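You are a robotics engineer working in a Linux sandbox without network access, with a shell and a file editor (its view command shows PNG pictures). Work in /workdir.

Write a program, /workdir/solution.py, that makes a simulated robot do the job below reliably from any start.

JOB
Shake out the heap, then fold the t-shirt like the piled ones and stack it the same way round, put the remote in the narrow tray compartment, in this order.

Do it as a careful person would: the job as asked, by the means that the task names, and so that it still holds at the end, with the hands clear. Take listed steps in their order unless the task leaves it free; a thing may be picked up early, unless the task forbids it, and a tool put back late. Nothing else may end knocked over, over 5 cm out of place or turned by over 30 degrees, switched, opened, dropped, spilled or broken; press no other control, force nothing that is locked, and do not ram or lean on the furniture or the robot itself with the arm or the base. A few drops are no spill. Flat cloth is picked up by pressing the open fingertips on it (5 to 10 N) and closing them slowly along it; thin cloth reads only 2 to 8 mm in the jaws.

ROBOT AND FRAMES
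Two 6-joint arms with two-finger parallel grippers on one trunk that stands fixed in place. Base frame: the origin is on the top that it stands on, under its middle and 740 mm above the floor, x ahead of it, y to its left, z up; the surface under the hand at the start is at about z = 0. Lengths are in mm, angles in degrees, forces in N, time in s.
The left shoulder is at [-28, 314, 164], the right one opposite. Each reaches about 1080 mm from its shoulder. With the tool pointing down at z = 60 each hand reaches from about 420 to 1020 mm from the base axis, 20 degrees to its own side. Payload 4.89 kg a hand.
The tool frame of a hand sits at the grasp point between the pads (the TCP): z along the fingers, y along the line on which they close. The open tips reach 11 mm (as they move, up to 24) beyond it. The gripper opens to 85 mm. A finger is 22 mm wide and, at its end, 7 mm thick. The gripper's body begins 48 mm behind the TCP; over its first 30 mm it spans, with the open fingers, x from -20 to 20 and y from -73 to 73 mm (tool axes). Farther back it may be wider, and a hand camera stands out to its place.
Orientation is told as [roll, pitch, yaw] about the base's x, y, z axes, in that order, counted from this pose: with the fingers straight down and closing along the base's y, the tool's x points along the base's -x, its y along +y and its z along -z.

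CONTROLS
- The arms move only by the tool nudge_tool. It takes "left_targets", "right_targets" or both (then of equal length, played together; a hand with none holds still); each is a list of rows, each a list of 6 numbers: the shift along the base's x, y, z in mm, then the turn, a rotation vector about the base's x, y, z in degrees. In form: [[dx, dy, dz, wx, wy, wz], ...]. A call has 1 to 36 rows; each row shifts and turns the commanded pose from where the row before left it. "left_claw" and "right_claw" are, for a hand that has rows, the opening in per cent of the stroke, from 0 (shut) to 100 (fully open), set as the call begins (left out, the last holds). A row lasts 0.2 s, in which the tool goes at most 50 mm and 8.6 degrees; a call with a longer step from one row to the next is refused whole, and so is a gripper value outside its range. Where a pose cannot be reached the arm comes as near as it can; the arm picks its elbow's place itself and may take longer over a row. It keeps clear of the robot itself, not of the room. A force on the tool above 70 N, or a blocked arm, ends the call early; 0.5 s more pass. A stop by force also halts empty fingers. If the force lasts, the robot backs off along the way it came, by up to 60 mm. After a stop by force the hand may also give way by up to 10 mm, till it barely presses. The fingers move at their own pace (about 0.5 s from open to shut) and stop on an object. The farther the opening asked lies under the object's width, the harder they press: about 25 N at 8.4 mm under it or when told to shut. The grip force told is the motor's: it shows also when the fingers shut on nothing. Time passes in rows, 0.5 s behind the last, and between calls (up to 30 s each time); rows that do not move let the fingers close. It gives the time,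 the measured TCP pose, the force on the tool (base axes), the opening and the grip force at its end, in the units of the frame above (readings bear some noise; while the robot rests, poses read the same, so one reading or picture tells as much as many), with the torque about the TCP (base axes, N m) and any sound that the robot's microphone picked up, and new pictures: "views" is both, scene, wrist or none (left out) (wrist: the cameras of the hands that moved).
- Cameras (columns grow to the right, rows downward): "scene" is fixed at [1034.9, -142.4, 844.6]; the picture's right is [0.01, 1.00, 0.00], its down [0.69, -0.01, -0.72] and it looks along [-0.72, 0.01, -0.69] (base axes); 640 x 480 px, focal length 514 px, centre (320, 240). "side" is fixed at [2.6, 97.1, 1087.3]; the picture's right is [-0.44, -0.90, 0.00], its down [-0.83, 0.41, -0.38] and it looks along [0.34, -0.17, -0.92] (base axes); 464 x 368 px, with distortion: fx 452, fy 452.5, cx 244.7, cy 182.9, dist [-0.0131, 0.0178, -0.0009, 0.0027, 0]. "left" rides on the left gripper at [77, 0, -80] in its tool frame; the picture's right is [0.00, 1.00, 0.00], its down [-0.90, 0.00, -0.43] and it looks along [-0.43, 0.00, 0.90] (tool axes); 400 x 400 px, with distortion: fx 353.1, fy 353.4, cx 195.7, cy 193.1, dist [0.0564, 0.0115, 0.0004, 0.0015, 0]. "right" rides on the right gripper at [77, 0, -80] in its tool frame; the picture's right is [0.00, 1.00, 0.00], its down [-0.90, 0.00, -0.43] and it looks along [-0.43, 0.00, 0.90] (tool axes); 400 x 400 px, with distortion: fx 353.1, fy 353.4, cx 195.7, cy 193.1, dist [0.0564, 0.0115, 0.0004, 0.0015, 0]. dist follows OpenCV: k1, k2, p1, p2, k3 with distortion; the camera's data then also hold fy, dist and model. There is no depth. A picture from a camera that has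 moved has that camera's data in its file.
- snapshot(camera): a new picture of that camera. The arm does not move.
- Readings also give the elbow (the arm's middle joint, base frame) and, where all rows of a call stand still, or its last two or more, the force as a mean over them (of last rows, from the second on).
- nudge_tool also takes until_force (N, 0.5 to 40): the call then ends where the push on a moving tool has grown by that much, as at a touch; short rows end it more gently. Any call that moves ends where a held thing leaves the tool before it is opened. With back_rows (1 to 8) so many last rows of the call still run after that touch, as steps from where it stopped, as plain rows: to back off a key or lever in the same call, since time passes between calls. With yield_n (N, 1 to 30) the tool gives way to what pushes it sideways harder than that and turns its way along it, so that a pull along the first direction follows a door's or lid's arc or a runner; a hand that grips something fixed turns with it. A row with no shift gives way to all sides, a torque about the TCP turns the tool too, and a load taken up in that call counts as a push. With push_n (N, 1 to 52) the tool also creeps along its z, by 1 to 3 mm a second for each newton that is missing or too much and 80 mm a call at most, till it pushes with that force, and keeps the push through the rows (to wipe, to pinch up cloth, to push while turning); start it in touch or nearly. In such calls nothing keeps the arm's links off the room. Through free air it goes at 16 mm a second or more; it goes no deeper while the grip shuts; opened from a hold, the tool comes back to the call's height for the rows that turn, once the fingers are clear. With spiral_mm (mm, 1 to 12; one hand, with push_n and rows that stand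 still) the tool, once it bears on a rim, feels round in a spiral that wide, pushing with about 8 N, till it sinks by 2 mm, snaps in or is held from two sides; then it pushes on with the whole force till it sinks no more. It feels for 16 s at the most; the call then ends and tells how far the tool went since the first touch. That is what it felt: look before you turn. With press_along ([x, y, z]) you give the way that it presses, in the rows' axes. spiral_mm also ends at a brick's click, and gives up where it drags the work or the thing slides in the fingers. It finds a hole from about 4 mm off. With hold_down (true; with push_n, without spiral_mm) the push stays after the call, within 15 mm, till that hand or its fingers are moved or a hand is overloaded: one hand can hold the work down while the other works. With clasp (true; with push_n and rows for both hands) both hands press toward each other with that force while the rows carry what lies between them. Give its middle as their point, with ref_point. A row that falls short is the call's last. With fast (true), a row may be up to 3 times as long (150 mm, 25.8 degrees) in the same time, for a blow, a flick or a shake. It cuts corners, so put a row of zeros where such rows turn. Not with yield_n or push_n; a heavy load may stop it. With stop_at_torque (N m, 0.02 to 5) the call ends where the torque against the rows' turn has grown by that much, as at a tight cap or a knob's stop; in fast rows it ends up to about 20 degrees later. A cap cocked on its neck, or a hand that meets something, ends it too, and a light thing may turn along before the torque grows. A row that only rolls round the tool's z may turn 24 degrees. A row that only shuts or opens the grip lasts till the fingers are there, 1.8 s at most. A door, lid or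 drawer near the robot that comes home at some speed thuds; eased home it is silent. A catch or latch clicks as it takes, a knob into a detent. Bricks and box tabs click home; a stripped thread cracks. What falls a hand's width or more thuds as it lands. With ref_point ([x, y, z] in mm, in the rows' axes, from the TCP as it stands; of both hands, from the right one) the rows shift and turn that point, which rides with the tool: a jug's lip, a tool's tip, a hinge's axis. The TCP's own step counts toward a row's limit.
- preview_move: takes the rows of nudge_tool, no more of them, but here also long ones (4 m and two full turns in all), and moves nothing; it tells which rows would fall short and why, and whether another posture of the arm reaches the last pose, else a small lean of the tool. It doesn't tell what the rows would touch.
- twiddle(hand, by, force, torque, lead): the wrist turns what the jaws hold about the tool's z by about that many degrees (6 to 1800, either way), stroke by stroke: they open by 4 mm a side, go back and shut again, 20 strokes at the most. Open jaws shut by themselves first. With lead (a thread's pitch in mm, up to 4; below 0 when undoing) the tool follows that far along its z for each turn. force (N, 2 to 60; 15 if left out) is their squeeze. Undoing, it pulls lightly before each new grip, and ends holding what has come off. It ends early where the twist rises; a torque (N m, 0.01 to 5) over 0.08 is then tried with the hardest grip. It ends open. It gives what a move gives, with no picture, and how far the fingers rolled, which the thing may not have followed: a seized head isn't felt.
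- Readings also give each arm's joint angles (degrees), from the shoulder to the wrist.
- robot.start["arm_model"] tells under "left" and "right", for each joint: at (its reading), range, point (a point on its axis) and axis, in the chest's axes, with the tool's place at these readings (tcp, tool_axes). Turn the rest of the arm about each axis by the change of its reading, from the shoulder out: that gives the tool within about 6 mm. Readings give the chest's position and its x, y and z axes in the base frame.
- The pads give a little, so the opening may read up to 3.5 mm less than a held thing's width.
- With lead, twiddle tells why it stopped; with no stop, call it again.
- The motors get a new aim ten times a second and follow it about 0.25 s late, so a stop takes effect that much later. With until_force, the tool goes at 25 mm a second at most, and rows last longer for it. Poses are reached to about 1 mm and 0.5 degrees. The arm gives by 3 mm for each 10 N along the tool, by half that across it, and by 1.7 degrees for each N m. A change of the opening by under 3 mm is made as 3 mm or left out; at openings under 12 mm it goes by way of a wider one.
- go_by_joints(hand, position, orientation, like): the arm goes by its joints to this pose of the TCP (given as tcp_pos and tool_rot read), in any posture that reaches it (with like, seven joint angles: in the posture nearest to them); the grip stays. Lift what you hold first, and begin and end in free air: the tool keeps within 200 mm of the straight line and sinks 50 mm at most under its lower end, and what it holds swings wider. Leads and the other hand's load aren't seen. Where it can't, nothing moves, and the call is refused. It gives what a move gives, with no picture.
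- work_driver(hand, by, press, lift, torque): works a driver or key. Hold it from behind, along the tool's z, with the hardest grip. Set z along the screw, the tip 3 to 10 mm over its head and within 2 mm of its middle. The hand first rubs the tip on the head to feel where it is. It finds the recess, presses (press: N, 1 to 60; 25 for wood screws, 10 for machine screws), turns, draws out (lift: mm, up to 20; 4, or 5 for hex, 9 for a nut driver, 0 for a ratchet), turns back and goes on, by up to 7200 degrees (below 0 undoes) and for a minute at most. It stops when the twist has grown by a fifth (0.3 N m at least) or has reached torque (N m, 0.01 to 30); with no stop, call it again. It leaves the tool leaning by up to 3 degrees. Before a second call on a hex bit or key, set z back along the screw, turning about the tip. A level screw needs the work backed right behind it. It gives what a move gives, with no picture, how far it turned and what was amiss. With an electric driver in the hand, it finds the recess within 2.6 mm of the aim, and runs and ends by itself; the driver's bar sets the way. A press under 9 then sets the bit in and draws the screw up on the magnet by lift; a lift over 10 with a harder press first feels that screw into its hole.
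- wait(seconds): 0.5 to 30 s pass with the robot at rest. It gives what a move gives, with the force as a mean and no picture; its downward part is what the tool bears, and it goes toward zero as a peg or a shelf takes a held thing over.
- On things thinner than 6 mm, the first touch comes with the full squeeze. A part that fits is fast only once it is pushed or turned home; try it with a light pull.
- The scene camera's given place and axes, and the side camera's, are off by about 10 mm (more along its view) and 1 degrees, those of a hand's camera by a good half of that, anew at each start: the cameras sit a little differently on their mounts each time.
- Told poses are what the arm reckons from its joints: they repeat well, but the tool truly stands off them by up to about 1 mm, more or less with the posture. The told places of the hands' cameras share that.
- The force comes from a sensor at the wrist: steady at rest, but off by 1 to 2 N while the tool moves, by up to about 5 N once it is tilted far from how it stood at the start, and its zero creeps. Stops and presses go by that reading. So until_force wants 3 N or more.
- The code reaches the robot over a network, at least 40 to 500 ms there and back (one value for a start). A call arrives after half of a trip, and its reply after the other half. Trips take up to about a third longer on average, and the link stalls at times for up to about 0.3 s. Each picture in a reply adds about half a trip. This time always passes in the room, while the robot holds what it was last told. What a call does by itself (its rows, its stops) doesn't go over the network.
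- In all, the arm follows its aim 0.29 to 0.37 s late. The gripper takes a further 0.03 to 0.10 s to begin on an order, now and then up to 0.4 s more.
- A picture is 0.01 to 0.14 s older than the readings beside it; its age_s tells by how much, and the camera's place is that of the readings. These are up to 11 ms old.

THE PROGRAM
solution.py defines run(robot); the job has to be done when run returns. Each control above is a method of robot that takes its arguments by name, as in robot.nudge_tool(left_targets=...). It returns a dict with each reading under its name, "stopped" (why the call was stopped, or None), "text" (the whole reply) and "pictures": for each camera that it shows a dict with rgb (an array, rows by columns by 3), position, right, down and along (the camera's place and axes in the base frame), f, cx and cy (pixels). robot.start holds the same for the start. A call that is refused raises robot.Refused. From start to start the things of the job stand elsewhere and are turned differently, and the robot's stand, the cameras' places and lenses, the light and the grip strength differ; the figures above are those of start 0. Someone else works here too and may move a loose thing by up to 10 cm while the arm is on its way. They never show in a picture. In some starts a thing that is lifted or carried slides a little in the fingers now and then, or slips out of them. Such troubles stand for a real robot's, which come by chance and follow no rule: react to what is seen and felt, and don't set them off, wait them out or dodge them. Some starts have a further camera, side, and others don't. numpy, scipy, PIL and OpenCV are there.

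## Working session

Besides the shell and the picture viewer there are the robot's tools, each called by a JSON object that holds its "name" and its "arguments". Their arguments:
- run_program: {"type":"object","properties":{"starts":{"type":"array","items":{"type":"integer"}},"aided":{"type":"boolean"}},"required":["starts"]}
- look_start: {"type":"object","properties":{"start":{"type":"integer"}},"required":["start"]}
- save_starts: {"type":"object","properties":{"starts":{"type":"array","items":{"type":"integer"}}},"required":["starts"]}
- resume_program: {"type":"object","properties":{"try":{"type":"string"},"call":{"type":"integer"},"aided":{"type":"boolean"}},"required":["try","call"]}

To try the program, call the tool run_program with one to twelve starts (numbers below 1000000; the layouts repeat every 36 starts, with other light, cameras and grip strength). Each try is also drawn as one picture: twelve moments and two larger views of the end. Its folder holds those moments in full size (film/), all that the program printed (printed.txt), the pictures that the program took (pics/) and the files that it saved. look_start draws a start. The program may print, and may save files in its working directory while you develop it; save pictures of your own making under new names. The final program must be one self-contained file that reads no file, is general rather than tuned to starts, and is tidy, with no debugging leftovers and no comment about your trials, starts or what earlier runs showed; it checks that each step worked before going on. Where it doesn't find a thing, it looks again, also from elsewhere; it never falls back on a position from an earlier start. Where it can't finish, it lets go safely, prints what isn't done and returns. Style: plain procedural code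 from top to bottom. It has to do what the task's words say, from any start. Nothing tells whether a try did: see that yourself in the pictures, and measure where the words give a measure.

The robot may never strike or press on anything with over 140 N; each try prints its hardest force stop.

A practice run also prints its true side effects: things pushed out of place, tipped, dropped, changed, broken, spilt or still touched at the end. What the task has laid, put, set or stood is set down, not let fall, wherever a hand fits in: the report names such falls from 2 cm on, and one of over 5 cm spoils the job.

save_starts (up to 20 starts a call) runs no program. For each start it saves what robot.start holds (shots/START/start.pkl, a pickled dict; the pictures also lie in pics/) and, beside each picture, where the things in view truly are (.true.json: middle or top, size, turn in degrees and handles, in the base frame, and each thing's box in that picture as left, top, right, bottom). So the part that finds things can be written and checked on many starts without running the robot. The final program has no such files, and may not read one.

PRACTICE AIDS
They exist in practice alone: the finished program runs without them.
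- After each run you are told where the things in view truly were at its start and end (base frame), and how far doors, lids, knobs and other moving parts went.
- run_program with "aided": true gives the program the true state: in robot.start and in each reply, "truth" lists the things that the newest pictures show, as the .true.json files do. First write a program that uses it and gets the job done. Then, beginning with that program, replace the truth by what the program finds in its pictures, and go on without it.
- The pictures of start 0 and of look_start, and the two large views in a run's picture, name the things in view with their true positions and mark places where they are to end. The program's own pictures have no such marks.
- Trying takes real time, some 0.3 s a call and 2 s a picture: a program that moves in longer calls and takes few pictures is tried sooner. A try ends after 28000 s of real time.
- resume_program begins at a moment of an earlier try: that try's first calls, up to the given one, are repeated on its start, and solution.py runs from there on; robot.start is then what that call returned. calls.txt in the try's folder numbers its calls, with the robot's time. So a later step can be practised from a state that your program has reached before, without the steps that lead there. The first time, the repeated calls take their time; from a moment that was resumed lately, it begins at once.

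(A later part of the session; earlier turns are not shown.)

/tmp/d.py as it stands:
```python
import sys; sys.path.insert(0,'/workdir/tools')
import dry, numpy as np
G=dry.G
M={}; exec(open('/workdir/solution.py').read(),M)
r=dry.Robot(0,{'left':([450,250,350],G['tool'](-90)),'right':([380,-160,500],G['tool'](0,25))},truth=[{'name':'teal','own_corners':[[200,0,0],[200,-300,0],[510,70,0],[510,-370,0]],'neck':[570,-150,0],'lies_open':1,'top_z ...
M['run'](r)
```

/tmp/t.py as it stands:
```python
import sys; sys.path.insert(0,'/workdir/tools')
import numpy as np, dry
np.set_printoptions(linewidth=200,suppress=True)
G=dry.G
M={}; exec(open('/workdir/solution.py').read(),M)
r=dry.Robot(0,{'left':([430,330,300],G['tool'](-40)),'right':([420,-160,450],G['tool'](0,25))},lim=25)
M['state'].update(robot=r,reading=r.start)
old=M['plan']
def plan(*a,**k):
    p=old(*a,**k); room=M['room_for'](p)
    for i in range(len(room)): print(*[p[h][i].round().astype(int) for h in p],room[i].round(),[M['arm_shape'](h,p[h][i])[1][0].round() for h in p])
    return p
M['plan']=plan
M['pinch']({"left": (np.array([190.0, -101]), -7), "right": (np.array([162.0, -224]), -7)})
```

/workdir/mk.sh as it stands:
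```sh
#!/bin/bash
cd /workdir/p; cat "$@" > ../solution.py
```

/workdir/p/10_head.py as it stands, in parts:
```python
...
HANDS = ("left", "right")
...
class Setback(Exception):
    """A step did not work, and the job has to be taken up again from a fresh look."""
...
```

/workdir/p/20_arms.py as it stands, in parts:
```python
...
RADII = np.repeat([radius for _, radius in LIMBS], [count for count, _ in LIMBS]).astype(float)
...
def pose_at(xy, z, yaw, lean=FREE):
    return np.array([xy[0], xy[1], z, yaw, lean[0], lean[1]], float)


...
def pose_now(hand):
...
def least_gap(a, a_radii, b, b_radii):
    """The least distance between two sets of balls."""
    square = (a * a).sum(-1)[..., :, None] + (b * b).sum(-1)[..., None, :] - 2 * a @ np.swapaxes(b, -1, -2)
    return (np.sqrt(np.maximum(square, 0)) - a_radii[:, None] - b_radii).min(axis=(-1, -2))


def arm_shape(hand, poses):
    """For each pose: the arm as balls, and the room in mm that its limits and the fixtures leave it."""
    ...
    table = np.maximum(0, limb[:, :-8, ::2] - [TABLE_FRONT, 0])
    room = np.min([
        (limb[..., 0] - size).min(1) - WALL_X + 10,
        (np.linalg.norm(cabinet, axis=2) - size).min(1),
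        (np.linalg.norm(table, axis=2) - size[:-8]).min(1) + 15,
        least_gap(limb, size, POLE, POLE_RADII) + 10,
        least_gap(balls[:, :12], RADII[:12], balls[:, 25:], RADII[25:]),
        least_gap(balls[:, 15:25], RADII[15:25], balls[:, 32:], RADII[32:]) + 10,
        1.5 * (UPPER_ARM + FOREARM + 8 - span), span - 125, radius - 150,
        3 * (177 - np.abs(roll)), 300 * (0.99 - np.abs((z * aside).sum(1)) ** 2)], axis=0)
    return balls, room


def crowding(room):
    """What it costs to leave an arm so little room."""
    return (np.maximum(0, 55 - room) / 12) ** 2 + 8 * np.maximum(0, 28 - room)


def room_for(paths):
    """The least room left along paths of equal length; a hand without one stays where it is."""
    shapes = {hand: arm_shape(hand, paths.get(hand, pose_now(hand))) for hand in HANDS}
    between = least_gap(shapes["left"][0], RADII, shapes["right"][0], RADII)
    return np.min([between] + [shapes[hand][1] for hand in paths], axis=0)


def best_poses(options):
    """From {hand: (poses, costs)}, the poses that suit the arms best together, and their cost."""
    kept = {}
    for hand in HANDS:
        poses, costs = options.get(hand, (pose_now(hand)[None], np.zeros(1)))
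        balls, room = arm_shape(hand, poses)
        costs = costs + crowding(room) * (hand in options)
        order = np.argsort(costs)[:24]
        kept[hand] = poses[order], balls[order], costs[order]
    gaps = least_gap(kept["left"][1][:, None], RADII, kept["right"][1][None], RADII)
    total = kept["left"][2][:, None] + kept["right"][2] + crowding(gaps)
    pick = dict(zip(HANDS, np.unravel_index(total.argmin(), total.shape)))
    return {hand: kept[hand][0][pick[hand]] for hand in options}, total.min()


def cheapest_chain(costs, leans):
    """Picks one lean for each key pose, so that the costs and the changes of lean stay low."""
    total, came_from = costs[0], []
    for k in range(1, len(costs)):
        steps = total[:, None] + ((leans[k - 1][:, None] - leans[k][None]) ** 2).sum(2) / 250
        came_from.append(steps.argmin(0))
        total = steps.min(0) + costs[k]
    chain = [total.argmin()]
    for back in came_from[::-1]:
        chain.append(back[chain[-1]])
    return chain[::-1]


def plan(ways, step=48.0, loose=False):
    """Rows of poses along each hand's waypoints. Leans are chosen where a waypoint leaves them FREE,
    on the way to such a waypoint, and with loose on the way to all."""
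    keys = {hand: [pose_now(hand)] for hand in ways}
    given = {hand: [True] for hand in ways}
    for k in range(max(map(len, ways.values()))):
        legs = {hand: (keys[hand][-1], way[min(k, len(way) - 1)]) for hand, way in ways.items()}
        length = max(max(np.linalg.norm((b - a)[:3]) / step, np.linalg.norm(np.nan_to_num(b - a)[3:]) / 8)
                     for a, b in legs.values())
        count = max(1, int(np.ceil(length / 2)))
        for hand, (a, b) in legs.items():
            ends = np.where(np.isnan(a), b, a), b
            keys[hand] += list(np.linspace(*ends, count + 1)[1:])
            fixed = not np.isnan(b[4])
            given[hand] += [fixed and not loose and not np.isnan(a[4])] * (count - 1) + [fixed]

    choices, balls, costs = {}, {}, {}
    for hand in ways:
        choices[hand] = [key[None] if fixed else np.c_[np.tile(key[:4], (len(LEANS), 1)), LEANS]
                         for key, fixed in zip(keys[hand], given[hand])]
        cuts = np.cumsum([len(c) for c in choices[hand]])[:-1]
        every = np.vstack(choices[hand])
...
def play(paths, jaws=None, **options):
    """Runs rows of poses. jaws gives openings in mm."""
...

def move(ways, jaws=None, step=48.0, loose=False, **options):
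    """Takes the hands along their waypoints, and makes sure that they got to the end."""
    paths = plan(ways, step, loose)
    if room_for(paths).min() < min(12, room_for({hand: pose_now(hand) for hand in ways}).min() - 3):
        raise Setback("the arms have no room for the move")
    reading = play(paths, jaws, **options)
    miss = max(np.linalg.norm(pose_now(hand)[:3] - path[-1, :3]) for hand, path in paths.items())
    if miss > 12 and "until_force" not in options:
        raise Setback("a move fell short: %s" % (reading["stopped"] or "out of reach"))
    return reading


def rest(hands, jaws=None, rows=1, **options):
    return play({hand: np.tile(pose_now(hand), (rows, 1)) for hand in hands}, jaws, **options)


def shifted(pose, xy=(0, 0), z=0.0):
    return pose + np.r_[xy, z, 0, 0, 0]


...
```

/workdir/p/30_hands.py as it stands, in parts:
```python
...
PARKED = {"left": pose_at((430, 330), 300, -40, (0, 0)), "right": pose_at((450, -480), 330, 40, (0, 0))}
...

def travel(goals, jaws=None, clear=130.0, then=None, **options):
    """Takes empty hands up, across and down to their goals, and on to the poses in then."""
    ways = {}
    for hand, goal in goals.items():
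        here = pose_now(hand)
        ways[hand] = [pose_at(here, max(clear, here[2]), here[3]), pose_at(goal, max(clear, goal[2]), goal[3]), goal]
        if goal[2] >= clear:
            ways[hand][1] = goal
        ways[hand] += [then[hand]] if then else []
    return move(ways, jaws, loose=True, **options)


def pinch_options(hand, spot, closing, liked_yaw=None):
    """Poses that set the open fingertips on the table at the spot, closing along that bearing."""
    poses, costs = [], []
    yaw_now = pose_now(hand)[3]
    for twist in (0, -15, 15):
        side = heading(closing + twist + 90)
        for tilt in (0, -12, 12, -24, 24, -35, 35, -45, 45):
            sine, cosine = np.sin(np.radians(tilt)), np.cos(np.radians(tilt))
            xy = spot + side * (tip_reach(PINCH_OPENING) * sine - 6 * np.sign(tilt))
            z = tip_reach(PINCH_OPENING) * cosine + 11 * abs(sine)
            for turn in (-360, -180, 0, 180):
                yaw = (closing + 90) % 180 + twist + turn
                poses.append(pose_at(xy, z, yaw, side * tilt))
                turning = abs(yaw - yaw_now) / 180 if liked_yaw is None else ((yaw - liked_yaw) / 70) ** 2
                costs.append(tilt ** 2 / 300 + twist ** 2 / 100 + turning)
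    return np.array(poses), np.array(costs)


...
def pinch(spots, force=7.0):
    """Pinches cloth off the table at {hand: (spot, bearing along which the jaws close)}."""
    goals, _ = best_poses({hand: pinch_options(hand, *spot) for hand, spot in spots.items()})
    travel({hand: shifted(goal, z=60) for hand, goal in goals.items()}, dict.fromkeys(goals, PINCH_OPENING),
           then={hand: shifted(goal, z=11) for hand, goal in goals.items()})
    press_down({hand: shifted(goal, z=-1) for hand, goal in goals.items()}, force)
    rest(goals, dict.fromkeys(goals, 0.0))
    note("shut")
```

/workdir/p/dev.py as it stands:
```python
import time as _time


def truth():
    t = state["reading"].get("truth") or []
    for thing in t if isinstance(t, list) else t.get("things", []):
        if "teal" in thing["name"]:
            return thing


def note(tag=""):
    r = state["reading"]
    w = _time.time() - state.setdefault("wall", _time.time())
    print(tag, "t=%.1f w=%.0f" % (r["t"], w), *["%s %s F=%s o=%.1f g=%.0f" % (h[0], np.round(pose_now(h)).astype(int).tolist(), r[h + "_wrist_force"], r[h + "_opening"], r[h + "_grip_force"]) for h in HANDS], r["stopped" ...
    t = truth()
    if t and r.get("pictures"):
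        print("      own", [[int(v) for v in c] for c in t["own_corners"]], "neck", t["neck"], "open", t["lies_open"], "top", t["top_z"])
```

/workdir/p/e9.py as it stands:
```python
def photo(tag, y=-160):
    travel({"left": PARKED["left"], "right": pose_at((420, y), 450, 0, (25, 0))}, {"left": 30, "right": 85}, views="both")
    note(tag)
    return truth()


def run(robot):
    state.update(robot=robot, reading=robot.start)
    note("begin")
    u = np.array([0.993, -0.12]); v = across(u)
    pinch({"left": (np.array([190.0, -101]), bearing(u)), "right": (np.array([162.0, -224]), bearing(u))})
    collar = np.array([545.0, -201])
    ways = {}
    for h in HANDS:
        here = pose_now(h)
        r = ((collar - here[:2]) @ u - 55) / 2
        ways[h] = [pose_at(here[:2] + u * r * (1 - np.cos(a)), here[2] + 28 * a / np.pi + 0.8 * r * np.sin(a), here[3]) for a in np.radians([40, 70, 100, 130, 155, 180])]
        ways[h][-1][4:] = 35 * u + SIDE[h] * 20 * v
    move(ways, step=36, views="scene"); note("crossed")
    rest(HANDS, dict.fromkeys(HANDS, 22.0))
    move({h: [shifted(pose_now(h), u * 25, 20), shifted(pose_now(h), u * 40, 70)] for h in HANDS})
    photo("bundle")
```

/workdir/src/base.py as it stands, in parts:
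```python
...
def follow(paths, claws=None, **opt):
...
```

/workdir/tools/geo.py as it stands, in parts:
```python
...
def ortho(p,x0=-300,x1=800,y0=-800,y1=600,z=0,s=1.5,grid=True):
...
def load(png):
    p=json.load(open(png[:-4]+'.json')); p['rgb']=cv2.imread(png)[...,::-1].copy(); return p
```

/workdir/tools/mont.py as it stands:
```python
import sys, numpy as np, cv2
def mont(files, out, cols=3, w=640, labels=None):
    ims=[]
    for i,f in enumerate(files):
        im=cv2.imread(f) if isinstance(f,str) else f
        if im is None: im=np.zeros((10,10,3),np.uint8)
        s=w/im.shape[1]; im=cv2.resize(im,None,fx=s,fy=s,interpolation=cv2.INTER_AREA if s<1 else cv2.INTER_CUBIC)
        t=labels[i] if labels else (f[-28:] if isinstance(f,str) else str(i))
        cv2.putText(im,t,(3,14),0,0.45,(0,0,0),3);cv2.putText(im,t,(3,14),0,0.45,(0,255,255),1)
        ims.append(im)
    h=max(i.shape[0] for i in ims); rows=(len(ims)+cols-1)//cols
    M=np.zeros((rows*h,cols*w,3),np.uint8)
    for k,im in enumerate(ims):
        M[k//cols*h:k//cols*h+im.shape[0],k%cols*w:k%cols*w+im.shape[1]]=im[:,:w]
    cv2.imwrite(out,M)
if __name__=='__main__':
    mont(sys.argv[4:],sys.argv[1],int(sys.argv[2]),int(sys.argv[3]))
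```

```bash
cd /workdir && python3 - <<'E'
s=open('p/20_arms.py').read()
s=s.replace("span - 125,","span - 105,")
old=s[s.index('def best_poses'):s.index('def cheapest_chain')]
new='''def best_poses(options, hover=0.0):
    """From {hand: (poses, costs)}, the poses that suit the arms best together, and their cost.
    Each has to leave room also when it is higher by hover."""
    kept = {}
    for hand in HANDS:
        poses, costs = options.get(hand, (pose_now(hand)[None], np.zeros(1)))
        balls, room = arm_shape(hand, poses)
        if hand in options:
            costs = costs + crowding(np.minimum(room, arm_shape(hand, shifted(poses, z=hover))[1]))
        order = np.argsort(costs)[:30]
        kept[hand] = poses[order], balls[order], costs[order]
    gaps = least_gap(kept["left"][1][:, None], RADII, kept["right"][1][None], RADII)
    total = kept["left"][2][:, None] + kept["right"][2] + crowding(gaps)
    pick = dict(zip(HANDS, np.unravel_index(total.argmin(), total.shape)))
    return {hand: kept[hand][0][pick[hand]] for hand in options}, total.min()


'''
s=s.replace(old,new)
old=s[s.index('def move('):s.index('def rest(')]
new='''def follow(paths, jaws=None, **options):
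    """Runs rows of poses if they leave the arms room, and makes sure that the hands got to the end."""
    if room_for(paths).min() < min(12, room_for({hand: pose_now(hand) for hand in paths}).min() - 3):
        raise Setback("the arms have no room for a move")
    reading = play(paths, jaws, **options)
    miss = max(np.linalg.norm(pose_now(hand)[:3] - path[-1, :3]) for hand, path in paths.items())
    if miss > 12:
        raise Setback("a move fell short: %s" % (reading["stopped"] or "out of reach"))
    return reading


def move(ways, jaws=None, step=48.0, loose=False, **options):
    return follow(plan(ways, step, loose), jaws, **options)


'''
s=s.replace(old,new)
open('p/20_arms.py','w').write(s)
s=open('p/30_hands.py').read()
old=s[s.index('def travel('):s.index('def pinch_options')]
new='''def travel(goals, jaws=None, clear=130.0, then=None, **options):
    """Takes empty hands up, across and down to their goals, and on to the poses in then.
    Where they would be in each other's way they go in turn, or by way of their parking places."""
    best = None
    for order in ("together", "left", "right", "around"):
        ways = {}
        for hand, goal in goals.items():
            here = pose_now(hand)
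            risen = pose_at(here, max(clear, here[2]), here[3])
            over = pose_at(goal, max(clear, goal[2]), goal[3]) if goal[2] < clear else goal
            between = {"together": [], hand: [over], "around": [PARKED[hand]]}.get(order, [risen])
            ways[hand] = [risen] + between + [over, goal] + ([then[hand]] if then else [])
        paths = plan(ways, loose=True)
        room = room_for(paths).min()
        if best is None or room > best[0] + 3:
            best = room, paths
        if room > 26:
            break
    return follow(best[1], jaws, **options)


'''
s=s.replace(old,new)
s=s.replace('for hand, spot in spots.items()})\n    travel({hand: shifted(goal, z=60)','for hand, spot in spots.items()}, hover=40)\n    travel({hand: shifted(goal, z=40)')
open('p/30_hands.py','w').write(s)
E
./mk.sh 10_head.py dev.py 20_arms.py 30_hands.py e9.py; python3 /tmp/t.py 2>&1 | sed 's/np.float64//g' | tail -32;  python3 /tmp/d.py
```

```text
[430 330 300 -40   0   0] [ 420 -160  450    0   19    0] 80.0 [(87.0), (80.0)]
[430 330 300 -40   0   0] [ 420 -160  450    0   13    0] 80.0 [(87.0), (80.0)]
[413 300 288 -44   0   0] [ 402 -164  427    7   13    0] 79.0 [(87.0), (79.0)]
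[396 269 276 -48   0   0] [ 383 -169  404   14   13    0] 76.0 [(76.0), (78.0)]
[379 239 264 -52   0   0] [ 365 -173  381   21   13    0] 63.0 [(63.0), (79.0)]
[362 209 251 -56   0   0] [ 346 -177  359   28   13    0] 55.0 [(55.0), (79.0)]
[345 179 239 -60   0   0] [ 328 -182  336   35   13    0] 53.0 [(53.0), (79.0)]
[328 148 227 -64   0   0] [ 309 -186  313   42   13    0] 55.0 [(55.0), (60.0)]
[316 128 219 -67   0   0] [ 297 -189  298   47   17    0] 60.0 [(60.0), (66.0)]
[305 108 211 -70   0   0] [ 285 -192  282   51   22    0] 65.0 [(65.0), (73.0)]
[293  88 203 -73   0   0] [ 272 -195  267   56   26    0] 72.0 [(72.0), (80.0)]
[276  58 191 -77  -3   6] [ 254 -199  244   63   26    0] 65.0 [(66.0), (65.0)]
[259  27 179 -81  -6  11] [ 235 -203  221   70   26    0] 50.0 [(67.0), (50.0)]
[248   7 170 -83  -4  15] [ 223 -206  206   75   28    4] 57.0 [(76.0), (57.0)]
[236 -13 162 -86  -2  19] [ 211 -209  191   79   30    8] 65.0 [(85.0), (65.0)]
[225 -33 154 -89   0  23] [ 198 -212  176   84   32   11] 62.0 [(88.0), (76.0)]
[208 -64 142 -93   3  28] [ 180 -216  153   91   32   11] 47.0 [(88.0), (67.0)]
[191 -94 130 -97   6  34] [ 162 -221  130   98   32   11] 35.0 [(89.0), (60.0)]
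[191 -94 117 -97   6  34] [ 162 -221  117   98   25   14] 30.0 [(89.0), (43.0)]
[191 -94 104 -97   6  34] [ 162 -221  104   98   18   16] 28.0 [(89.0), (32.0)]
[191 -94  91 -97   5  34] [ 162 -221   91   98   11   19] 28.0 [(88.0), (28.0)]
[191 -94  78 -97   5  35] [ 162 -221   78   98    4   21] 28.0 [(88.0), (32.0)]
[191 -94  65 -97   4  35] [ 162 -221   66   98   -3   24] 28.0 [(88.0), (43.0)]
[191 -94  36 -97   4  35] [ 162 -221   37   98   -3   24] 28.0 [(85.0), (68.0)]
  !! call 1 {'right wall': (18, array([ 162., -221.,   91.]))}
shut | t=9.8 w=-0 | l [191, -94, 27, -97, 4, 35] F=[0.0, 0.0, 0.0] o=4.0 g=25 | r [162, -221, 28, 98, -3, 24] F=[0.0, 0.0, 0.0] o=4.0 g=25 | 
begin | t=0.0 w=-0 | l [450, 250, 350, -90, 0, 0] F=[0.0, 0.0, 0.0] o=85.0 g=0 | r [380, -160, 500, 0, 25, 0] F=[0.0, 0.0, 0.0] o=85.0 g=0 | 
      own [[200, 0, 0], [200, -300, 0], [510, 70, 0], [510, -370, 0]] neck [570, -150, 0] open 1 top 1
  !! call 1 {'right wall': (18, array([ 162., -221.,   91.]))}
shut | t=9.4 w=0 | l [191, -94, 27, -97, 4, 35] F=[0.0, 0.0, 0.0] o=4.0 g=25 | r [162, -221, 28, 98, -3, 24] F=[0.0, 0.0, 0.0] o=4.0 g=25 | 
      own [[200, 0, 0], [200, -300, 0], [510, 70, 0], [510, -370, 0]] neck [570, -150, 0] open 1 top 1
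  !! call 5 {'right wall': (23, array([ 172., -222.,   53.]))}
crossed | t=15.4 w=0 | l [498, -131, 55, -97, 37, 16] F=[0.0, 0.0, 0.0] o=4.0 g=25 | r [483, -260, 56, 98, 32, -24] F=[0.0, 0.0, 0.0] o=4.0 g=25 | 
      own [[200, 0, 0], [200, -300, 0], [510, 70, 0], [510, -370, 0]] neck [570, -150, 0] open 1 top 1
bundle | t=22.2 w=1 | l [430, 330, 300, -40, 0, 0] F=[0.0, 0.0, 0.0] o=30.0 g=0 | r [420, -160, 450, 0, 25, 0] F=[0.0, 0.0, 0.0] o=85.0 g=0 | 
      own [[200, 0, 0], [200, -300, 0], [510, 70, 0], [510, -370, 0]] neck [570, -150, 0] open 1 top 1
```

```bash
cd /workdir && python3 - <<'E'
s=open('p/20_arms.py').read()
s=s.replace("""        count = max(1, int(np.ceil(length / 2)))
        for hand, (a, b) in legs.items():
            ends =""","""        count = max(1, int(np.ceil(length / 2)))
        if length == 0 and k < max(map(len, ways.values())) - 1 and all(np.isnan(b[4]) for _, b in legs.values()):
            continue
        for hand, (a, b) in legs.items():
            ends =""")
open('p/20_arms.py','w').write(s)
E
./mk.sh 10_head.py dev.py 20_arms.py 30_hands.py e9.py; python3 /tmp/d.py | grep -v own
```

```text
begin | t=0.0 w=-0 | l [450, 250, 350, -90, 0, 0] F=[0.0, 0.0, 0.0] o=85.0 g=0 | r [380, -160, 500, 0, 25, 0] F=[0.0, 0.0, 0.0] o=85.0 g=0 | 
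  !! call 1 {'right wall': (18, array([ 162., -221.,   91.]))}
shut | t=9.2 w=0 | l [191, -94, 27, -97, 4, 35] F=[0.0, 0.0, 0.0] o=4.0 g=25 | r [162, -221, 28, 98, -3, 24] F=[0.0, 0.0, 0.0] o=4.0 g=25 | 
  !! call 5 {'right wall': (23, array([ 172., -222.,   53.]))}
crossed | t=15.2 w=1 | l [498, -131, 55, -97, 37, 16] F=[0.0, 0.0, 0.0] o=4.0 g=25 | r [483, -260, 56, 98, 32, -24] F=[0.0, 0.0, 0.0] o=4.0 g=25 | 
bundle | t=22.0 w=1 | l [430, 330, 300, -40, 0, 0] F=[0.0, 0.0, 0.0] o=30.0 g=0 | r [420, -160, 450, 0, 25, 0] F=[0.0, 0.0, 0.0] o=85.0 g=0 | 
```

{"name": "resume_program", "arguments": {"try": "010_start0", "call": 54, "aided": true}}

```text
start 0: the program ran to its end; ended at 173 s after 8 calls; force stops 0; side effects: none; picture: runs/011_start0/film.png
truly, at the start (base frame, mm): teal t-shirt middle [351.0, -204.0, 32.0], its own corners (two of the hem, then the upper outer ends) [[436.0, -189.0, 2.0], [359.0, -208.0, 1.0], [303.0, -106.0, 1.0], [408.0, -278.0, 1.0]], the middle of its top edge [261.0, -177.0, 2.0], 20% lying open; remote middle [447.0, -530.0, 13.0], turned 69.0 degrees; narrow tray compartment top [474.0, 258.0, 4.0], turned 87.0 degrees; folded t-shirt middle [305.0, 270.0, 35.0], turned 88.0 degrees; show tray middle [339.0, 265.0, 12.0], turned 87.0 degrees; folded t-shirt middle [298.0, 271.0, 14.0], turned 86.0 degrees
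truly, at the end (base frame, mm): teal t-shirt middle [419.0, -189.0, 17.0], its own corners (two of the hem, then the upper outer ends) [[521.0, -239.0, 7.0], [458.0, -180.0, 20.0], [419.0, -243.0, 8.0], [425.0, -173.0, 20.0]], the middle of its top edge [529.0, -193.0, 2.0], 25% lying open; remote middle [447.0, -530.0, 13.0], turned 69.0 degrees; narrow tray compartment top [474.0, 258.0, 4.0], turned 87.0 degrees; folded t-shirt middle [305.0, 270.0, 35.0], turned 88.0 degrees; show tray middle [339.0, 265.0, 12.0], turned 87.0 degrees; folded t-shirt middle [298.0, 271.0, 14.0], turned 86.0 degrees
begin | t=150.6 w=-0 | l [430, 329, 300, -40, 0, 0] F=[-0.1, 0.0, -0.6] o=30.0 g=0 | r [420, -160, 450, 0, 25, 0] F=[-0.7, -0.6, -1.9] o=85.1 g=0 | 
      own [[161, -197, 20], [220, -156, 17], [426, -247, 10], [434, -180, 26]] neck [538.0, -200.0, 2.0] open 0.46 top 53.0
shut | t=159.8 w=46 | l [192, -93, 35, -97, 4, 35] F=[0.8, 0.3, 2.1] o=2.1 g=24 | r [163, -220, 32, 98, -4, 24] F=[1.5, 0.9, 6.2] o=3.2 g=25 | 
crossed | t=165.8 w=95 | l [498, -131, 62, -97, 37, 16] F=[0.3, -1.3, -1.8] o=2.1 g=25 | r [481, -259, 59, 98, 32, -24] F=[-1.1, -1.3, -2.8] o=3.2 g=25 | 
      own [[487, -239, 57], [452, -179, 19], [418, -243, 8], [424, -173, 19]] neck [529.0, -193.0, 2.0] open 0.25 top 74.0
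bundle | t=172.9 w=124 | l [430, 330, 301, -40, 0, 0] F=[0.4, -0.1, -0.3] o=30.0 g=0 | r [420, -160, 449, 0, 25, 0] F=[-0.7, -0.6, -1.7] o=84.7 g=0 | 
      own [[521, -239, 7], [458, -180, 20], [419, -243, 8], [425, -173, 20]] neck [529.0, -193.0, 2.0] open 0.25 top 74.0
```

```bash
cd /workdir; cat > tools/ov.py <<'E'
import sys; sys.path.insert(0,'/workdir/tools')
import geo, mont, cv2
# ov.py z x0 x1 y0 y1 files...
z,x0,x1,y0,y1=map(int,sys.argv[1:6]); ims=[]
for f in sys.argv[6:]:
    ims.append(geo.ortho(geo.load(f),x0,x1,y0,y1,z,(y1-y0)/560) if 'scene' not in f else cv2.imread(f))
mont.mont(ims,'/workdir/viz/a.png',3,560,[f[-28:] for f in sys.argv[6:]])
E
ls runs/011_start0/pics | grep png | tail -4; python3 tools/ov.py 20 250 620 -380 -10 $(ls runs/011_start0/pics/*right.png | tail -1) $(ls runs/011_start0/pics/*scene.png | tail -2)
```

```text
085_scene.png
088_left.png
088_right.png
088_scene.png
```

View /workdir/viz/a.png

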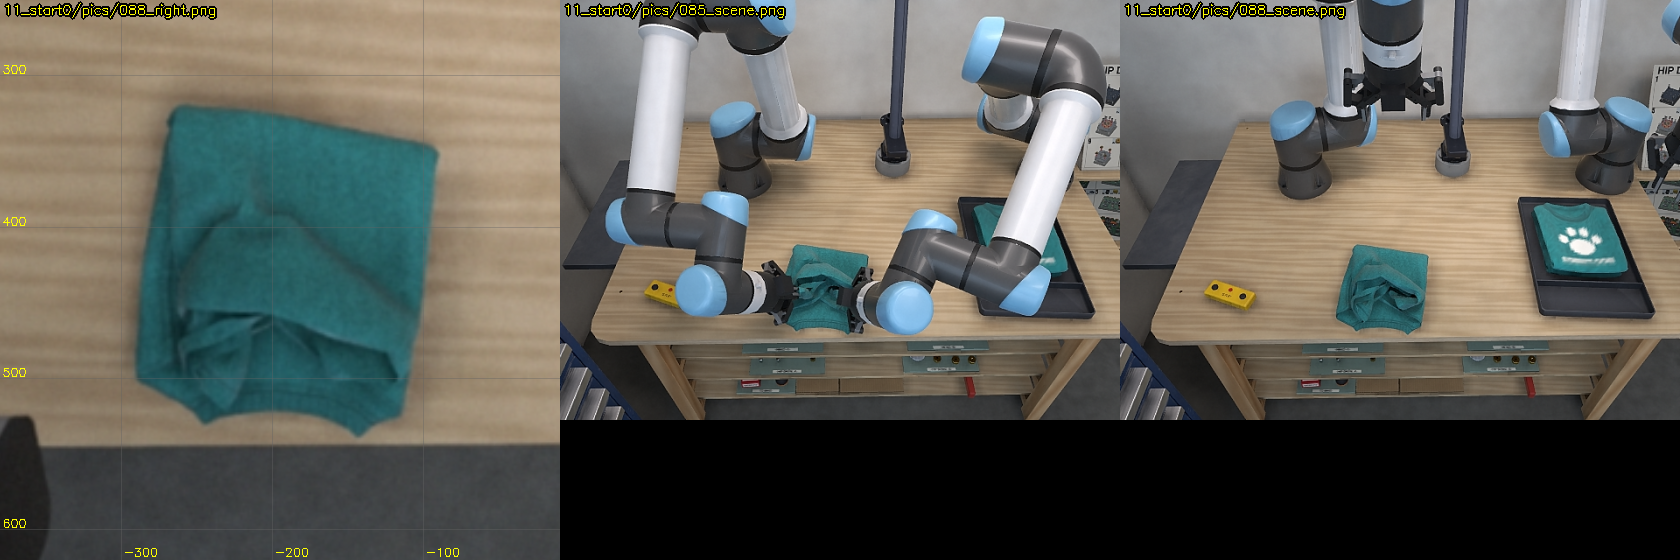

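```bash
cd /workdir && ls runs/010_start0/pics | head -5; python3 - <<'E'
import sys; sys.path.insert(0,'tools')
import geo,cv2
im=geo.ortho(geo.load('runs/010_start0/pics/044_right.png'),80,640,-460,120,5,0.6); cv2.imwrite('viz/a.png',im)
E
```

```text
044_right.json
044_right.png
044_scene.json
044_scene.png
049_left.json
```

View /workdir/viz/a.png

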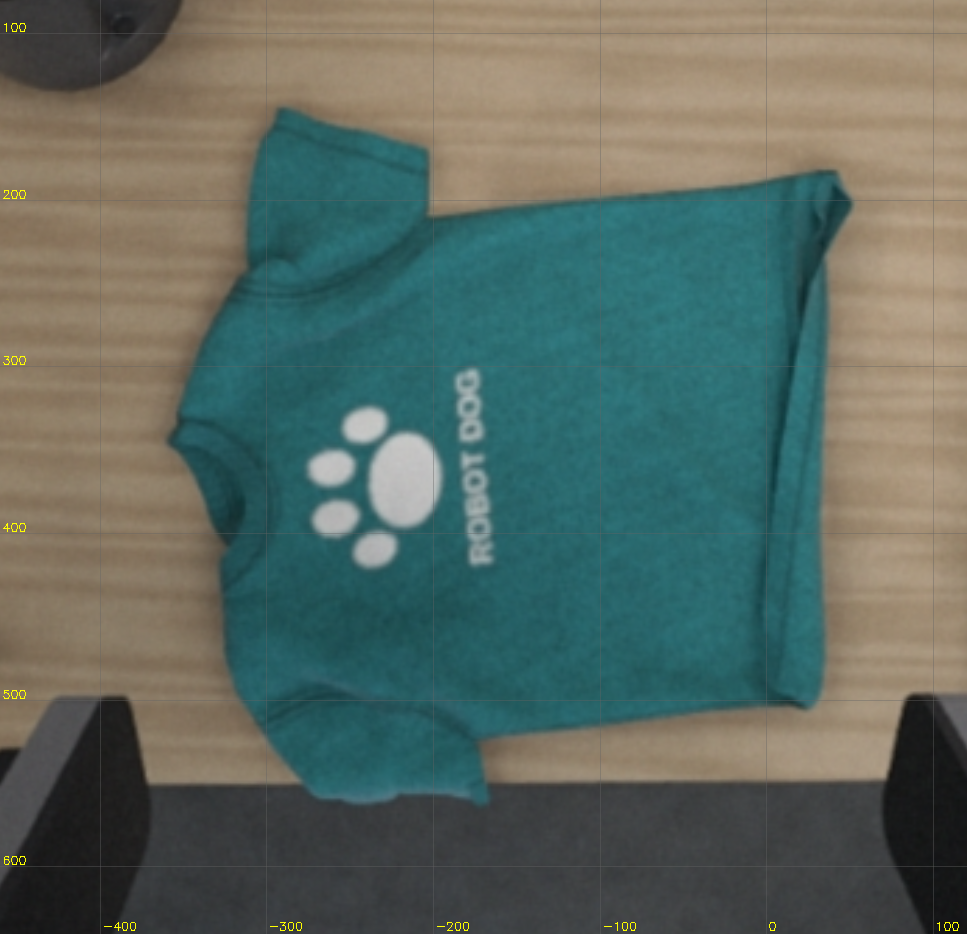

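```bash
cd /workdir && ls runs/00[456]_start0/pics | grep png | tr '\n' ' '; cat src/e4.py | head -50; cat runs/006_start0/printed.txt | cut -c1-220
```

```text
000_left.png 000_right.png 000_scene.png 000_side.png 004_scene.png 005_scene.png 008_left.png 008_scene.png 010_scene.png 011_scene.png 014_right.png 014_scene.png 015_scene.png 016_side.png 017_scene.png 015_scene.png 016_scene.png 017_right.png 019_right.png 021_scene.png 022_scene.png 023_scene.png 024_scene.png 026_left.png 026_right.png 026_scene.png 027_side.png 023_scene.png 025_left.png 025_right.png 025_scene.png 027_left.png 028_right.png 030_left.png 030_right.png 032_scene.png 033_scene.png 034_scene.png 035_scene.png 038_right.png 038_scene.png 039_side.png 
def run(robot):
    begin(robot)
    t = tr("begin")
    go(claws={"left": 0}, left=[([500, 20, 290], None), ([300, 20, 60], lean(-90, 0, 30))], right=[([500, -385, 290], None), ([300, -385, 60], lean(90, 0, 30))]); tr("laid")
    go(claws={"left": 30, "right": 30}, left=[(None, None), (None, None), ([350, 20, 150], None), ([420, 200, 300], tool(-90))], right=[(None, None), (None, None), ([350, -385, 150], None), ([420, -200, 450], tool(0, 20))], opt=dict(views="both")); t = tr("look")
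    own = np.array(t["own_corners"])[:, :2]
    a, b = own[0], own[1]
    if a[1] < b[1]: a, b = b, a
    e = (a - b) / np.linalg.norm(a - b); n = np.array([-e[1], e[0]])
    yaw = np.degrees(np.arctan2(e[1], e[0]))
    pinch2(left=(a - 16 * e + 13 * n, tool(yaw - 180)), right=(b + 16 * e + 13 * n, tool(yaw)))
    d = np.linalg.norm(pos("left") - pos("right")); print("d", d)
    go(left=([420, -130 + d / 2, 420], tool(-90)), right=([420, -130 - d / 2, 420], tool(90)), opt=dict(views="scene")); tr("up")
    follow({h: [(pos(h) + [0, s * 4 * i, 0], rot(h)) for i in range(1, 9)] for h, s in (("left", 1), ("right", -1))}, until_force=3, views="scene"); tr("taut")
    d = np.linalg.norm(pos("left") - pos("right")) - 4; print("d", d)
    def at(c, ang, z, lt=(0, 0), rt=(0, 0)):
        e = np.array([np.cos(np.radians(ang)), np.sin(np.radians(ang))])
        return ([*(c + e * d / 2), z], lean(ang - 180, *lt)), ([*(c - e * d / 2), z], lean(ang, *rt))
    W = [at(np.array([430, -230]), 45, 420, (100, 25), (30, 20)), at(np.array([390, -330]), 15, 390, (100, 45), (40, 45)), at(np.array([350, -130]), 5, 150, (90, 40), (70, 40)), at(np.array([330, 30]), 0, 28, (90, 35), (90, 35))]
    go(left=[w[0] for w in W[:2]], right=[w[1] for w in W[:2]], opt=dict(views="scene")); tr("start")
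    go(left=[w[0] for w in W[2:]], right=[w[1] for w in W[2:]], opt=dict(views="scene")); tr("down")
    still(["left", "right"], 1, claws={"left": 25, "right": 25})
    go(left=[(pos("left") + [0, 40, 60], None), ([450, 250, 350], tool(-90))], right=[(pos("right") + [0, 30, 80], None), ([380, -160, 500], tool(0, 25))])
    still(["right"], 1, claws={"right": 85}, views="both"); tr("end")
    snap("side")
begin | t=42.1 wall=0 | l p=[450.3, 49.2, 430.0] r=[0.1, -0.1, -90.1] F=[-0.1, -1.8, -0.8] o=4.4 g=3 | r p=[449.3, -369.5, 427.5] r=[-0.1, -0.4, 90.0] F=[0.4, 1.5, -0.9] o=4.0 g=25
   own [[454, -124, 133], [446, -405, 197], [450, -384, 406], [452, 63, 413]] neck [462.0, -170.0, 294.0] open 0.15 top 421.0 ctr [450.0, -214.0, 331.0]
laid | t=45.1 wall=19 | l p=[299.9, 20.5, 59.5] r=[-30.0, 0.3, -89.9] F=[0.5, -1.7, -0.7] o=4.4 g=3 | r p=[299.6, -385.9, 60.0] r=[30.2, 0.4, 90.0] F=[-0.1, -0.1, -1.6] o=4.0 g=25
   own [[494, -146, 2], [454, -446, 8], [289, -401, 41], [292, 34, 44]] neck [387.0, -198.0, 7.0] open 0.53 top 53.0 ctr [343.0, -237.0, 15.0]
look | t=49.4 wall=31 | l p=[419.7, 200.1, 300.1] r=[-0.2, 0.0, -89.9] F=[-0.2, -0.2, -0.2] o=30.4 g=0 | r p=[419.8, -199.9, 450.4] r=[-0.2, 19.9, 0.0] F=[-0.8, -0.9, -1.1] o=30.0 g=0
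   own [[494, -146, 2], [454, -446, 8], [268, -405, 12], [271, 25, 11]] neck [387.0, -200.0, 6.0] open 0.58 top 34.0 ctr [336.0, -239.0, 8.0]
stopped: stopped in row 4 (left hand): the force on the tool changed by as much as was asked; the commanded pose now lies on the row's line, as far along as the tool got
stopped: stopped in row 4 (right hand): the force on the tool changed by as much as was asked; the commanded pose now lies on the row's line, as far along as the tool got
touch | t=55.7 wall=56 | l p=[479.2, -159.8, 26.0] r=[-0.1, -0.1, -97.6] F=[-0.6, -0.1, 0.7] o=36.5 g=0 | r p=[443.3, -429.0, 24.9] r=[0.4, 0.1, 82.6] F=[-0.7, -0.3, 2.0] o=35.9 g=0
shut | t=61.5 wall=95 | l p=[479.4, -160.3, 27.4] r=[0.1, -0.1, -97.7] F=[-0.6, -0.4, 2.6] o=6.5 g=7 | r p=[443.3, -429.5, 26.1] r=[0.2, 0.1, 82.5] F=[-0.8, 0.2, 5.6] o=4.0 g=5
d 271.6128494751307
up | t=64.3 wall=117 | l p=[419.9, 6.2, 418.6] r=[-0.1, 0.0, -90.0] F=[0.1, 0.0, -1.3] o=4.8 g=25 | r p=[419.2, -264.8, 417.9] r=[-0.1, 0.0, 90.1] F=[-0.1, -0.1, -0.3] o=3.6 g=5
   own [[420, 21, 391], [420, -276, 403], [453, -286, 77], [445, 60, 94]] neck [407.0, -81.0, 20.0] open 0.14 top 414.0 ctr [417.0, -106.0, 209.0]
stopped: stopped in row 6 (right hand): the force on the tool changed by as much as was asked; the commanded pose now lies on the row's line, as far along as the tool got
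taut | t=66.1 wall=128 | l p=[420.3, 20.5, 418.8] r=[-0.1, -0.1, -90.0] F=[0.0, -2.3, -0.4] o=4.8 g=25 | r p=[420.0, -280.5, 418.8] r=[0.0, -0.2, 90.1] F=[-0.2, 1.8, -0.5] o=3.6 g=5
   own [[421, 35, 392], [421, -292, 404], [422, -298, 85], [443, 38, 89]] neck [403.0, -83.0, 25.0] open 0.12 top 414.0 ctr [417.0, -104.0, 214.0]
d 297.000149501624
start | t=69.5 wall=149 | l p=[531.7, -291.9, 389.6] r=[44.5, -3.7, -166.3] F=[-3.8, 0.5, -3.7] o=4.8 g=25 | r p=[247.1, -368.6, 389.7] r=[-23.3, 40.2, 6.5] F=[3.5, 0.4, -0.4] o=3.6 g=5
   own [[550, -309, 369], [230, -377, 388], [222, -392, 69], [536, -354, 66]] neck [420.0, -335.0, 6.0] open 0.13 top 392.0 ctr [407.0, -345.0, 195.0]
down | t=72.9 wall=172 | l p=[479.7, 30.6, 29.0] r=[35.4, 0.0, -179.7] F=[-1.2, -0.1, -1.9] o=4.8 g=24 | r p=[181.4, 29.2, 27.6] r=[-35.1, 0.1, 0.1] F=[1.9, 0.3, 2.2] o=3.6 g=5
   own [[495, 12, 7], [168, 20, 16], [164, -290, 7], [561, -242, -53]] neck [394.0, -331.0, 2.0] open 0.82 top 28.0 ctr [363.0, -159.0, 5.0]
end | t=78.9 wall=190 | l p=[449.8, 249.1, 349.1] r=[-0.1, 0.4, -90.3] F=[-0.1, 0.2, -0.7] o=24.9 g=0 | r p=[379.9, -159.9, 499.2] r=[0.1, 25.0, -0.1] F=[-1.1, -0.7, -1.7] o=85.1 g=0
   own [[492, 9, 7], [192, 33, 21], [163, -286, 7], [575, -243, -52]] neck [394.0, -332.0, 2.0] open 0.83 top 27.0 ctr [366.0, -158.0, 5.0]
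```

```bash
cd /workdir && P=runs/006_start0/pics; python3 tools/mont.py viz/a.png 4 480 runs/004_start0/pics/0{05,10,11,14,17}_scene.png runs/005_start0/pics/02[1-4]_scene.png $P/025_right.png $P/033_scene.png $P/035_scene.png
```

```text
(no output)
```

View /workdir/viz/a.png

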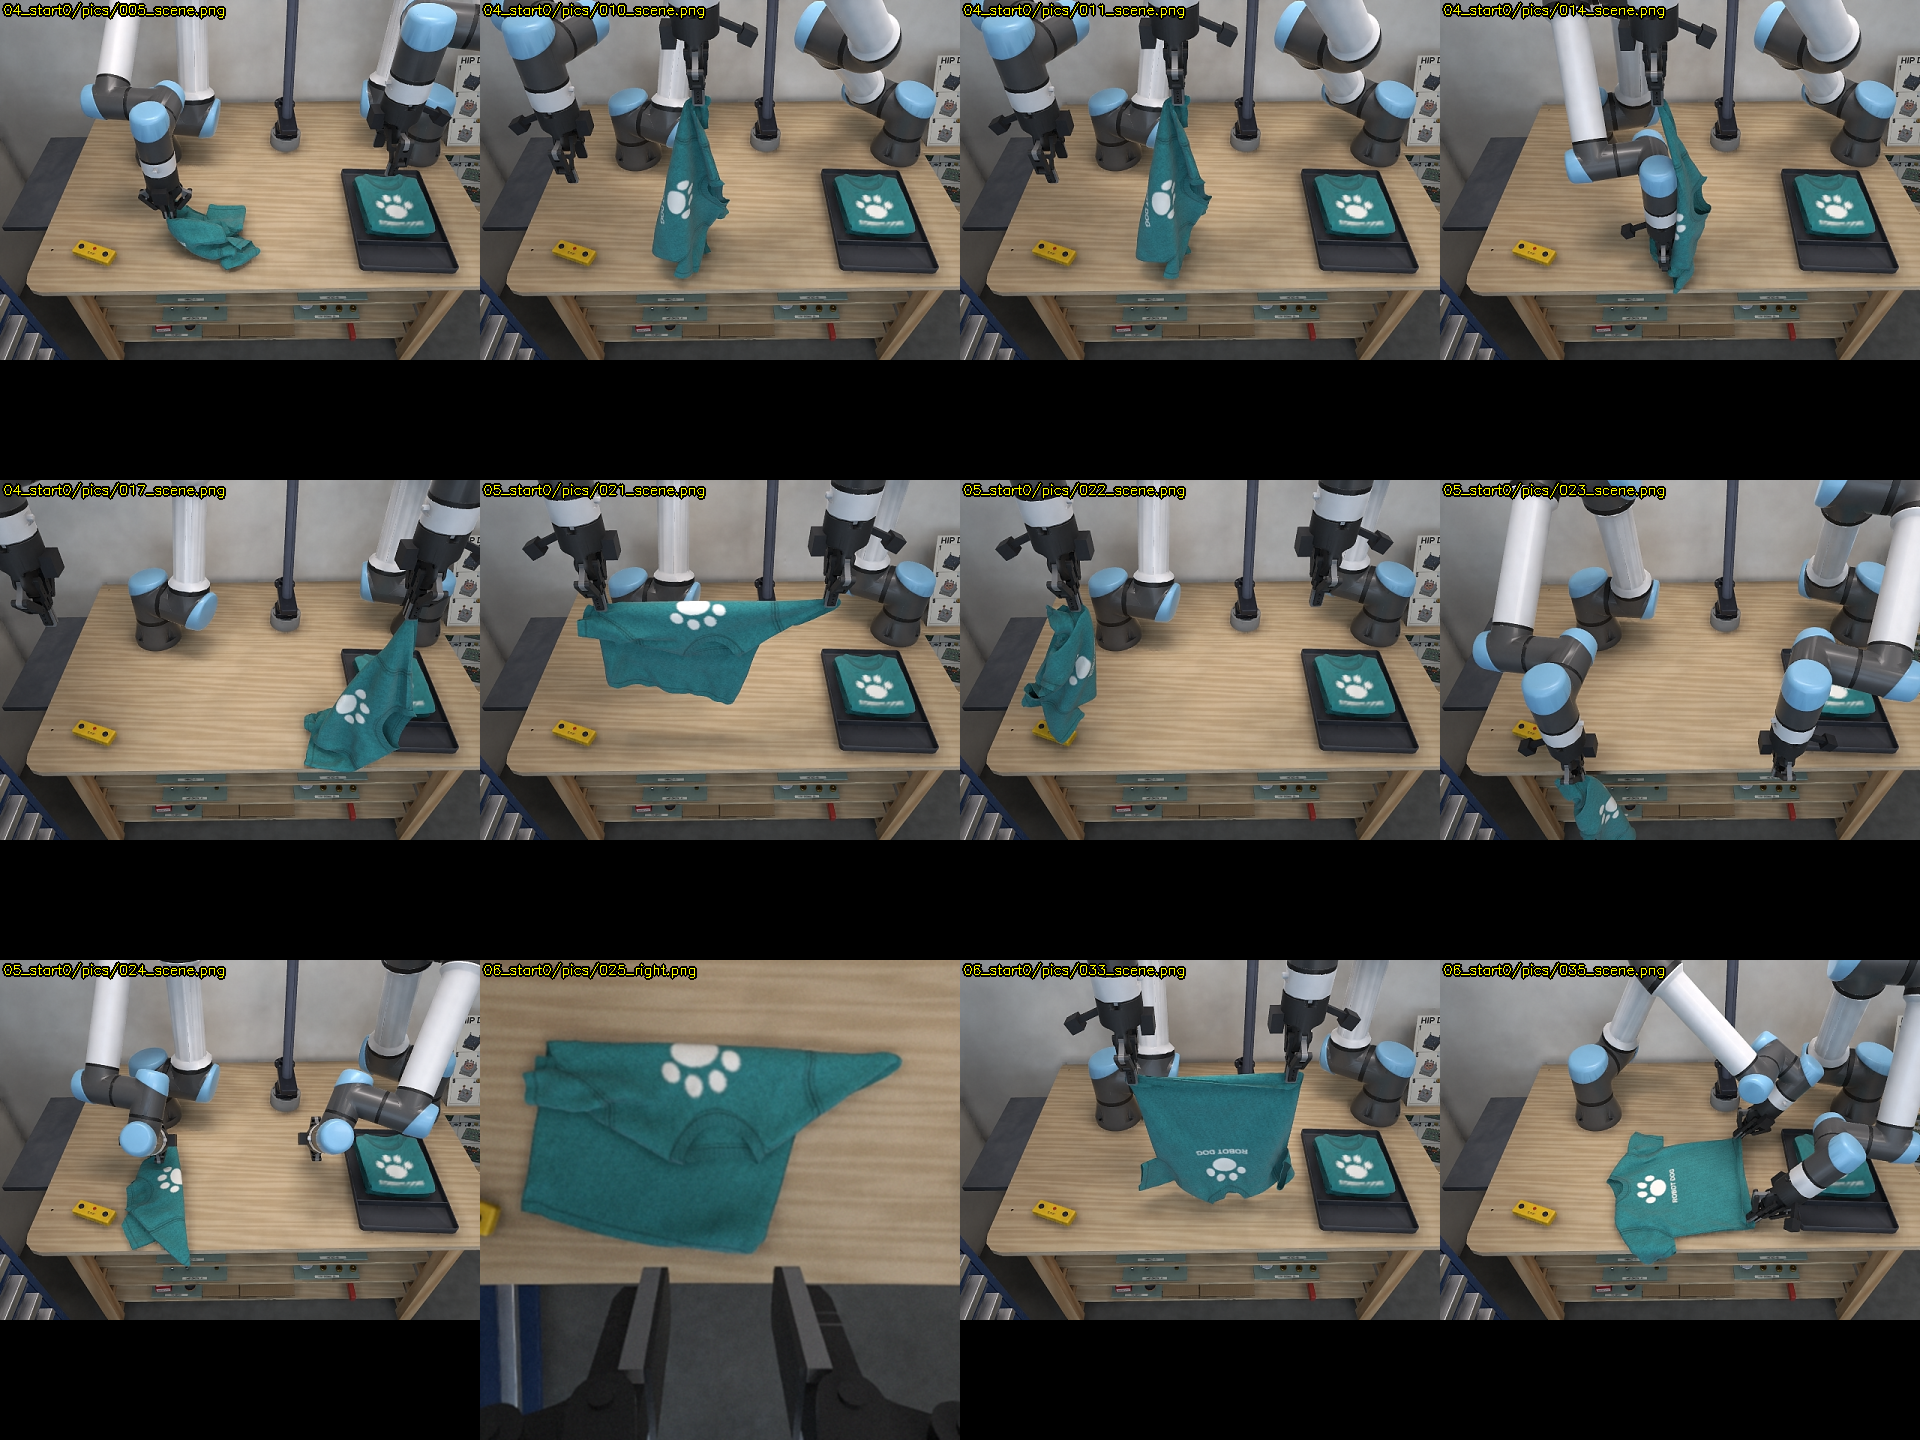

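```bash
cd /workdir && cat > /tmp/c.py <<'E'
import sys; sys.path.insert(0,'tools')
import geo,cv2,json,numpy as np,mont
errs=[];ims=[]
for s in range(36):
    p=geo.load(f'shots/{s}/pics/000_right.png')
    t=[t for t in json.load(open(f'shots/{s}/pics/000_scene.true.json'))['things'] if t['name']=='remote']
    if not t: continue
    c=np.array(t[0]['centre']); 
    im=geo.ortho(p,int(c[0])-90,int(c[0])+90,int(c[1])-90,int(c[1])+90,20,1.0,False).astype(float)
    m=((im[...,2]+im[...,1])/2-im[...,0]>0.62*im[...,2])&(im[...,2]>60)
    cs,_=cv2.findContours(m.astype(np.uint8),cv2.RETR_EXTERNAL,cv2.CHAIN_APPROX_NONE)
    if not cs: continue
    r=cv2.minAreaRect(max(cs,key=cv2.contourArea))
    if max(r[1])>104 and min(r[1])>36:
        errs.append((r[0][1]-90,r[0][0]-90)); print(s,np.round(errs[-1],1),np.round(r[1]),np.round(p['position']))
    if s<12: ims.append(p['rgb'][...,::-1].copy())
print(np.mean(errs,0),np.std(errs,0))
mont.mont(ims,'viz/a.png',6,320)
E
python3 /tmp/c.py
```

```text
0 [-0.1  0. ] [109.  39.] [ 381. -414.  356.]
2 [ 1.2 -6.8] [112.  42.] [ 336. -463.  407.]
4 [-1.3 -2.2] [ 38. 110.] [ 478. -569.  364.]
7 [-3.2  2.2] [ 36. 106.] [ 359. -417.  369.]
8 [-2.7  4.6] [105.  37.] [ 427. -459.  368.]
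11 [0.5 0.4] [ 38. 109.] [ 347. -433.  405.]
12 [0.8 3.3] [107.  37.] [ 399. -392.  398.]
13 [ 2.  -6.1] [ 38. 106.] [ 380. -543.  393.]
22 [-9.  -1.9] [107.  41.] [ 311. -449.  371.]
23 [4.3 1.3] [105.  38.] [ 350. -454.  384.]
33 [-12.2  -7.9] [106.  37.] [ 399. -534.  451.]
35 [ 6.5 -2.8] [ 37. 107.] [ 410. -463.  365.]
[-1.08812586 -1.31582133] [5.01615774 3.87629156]
```

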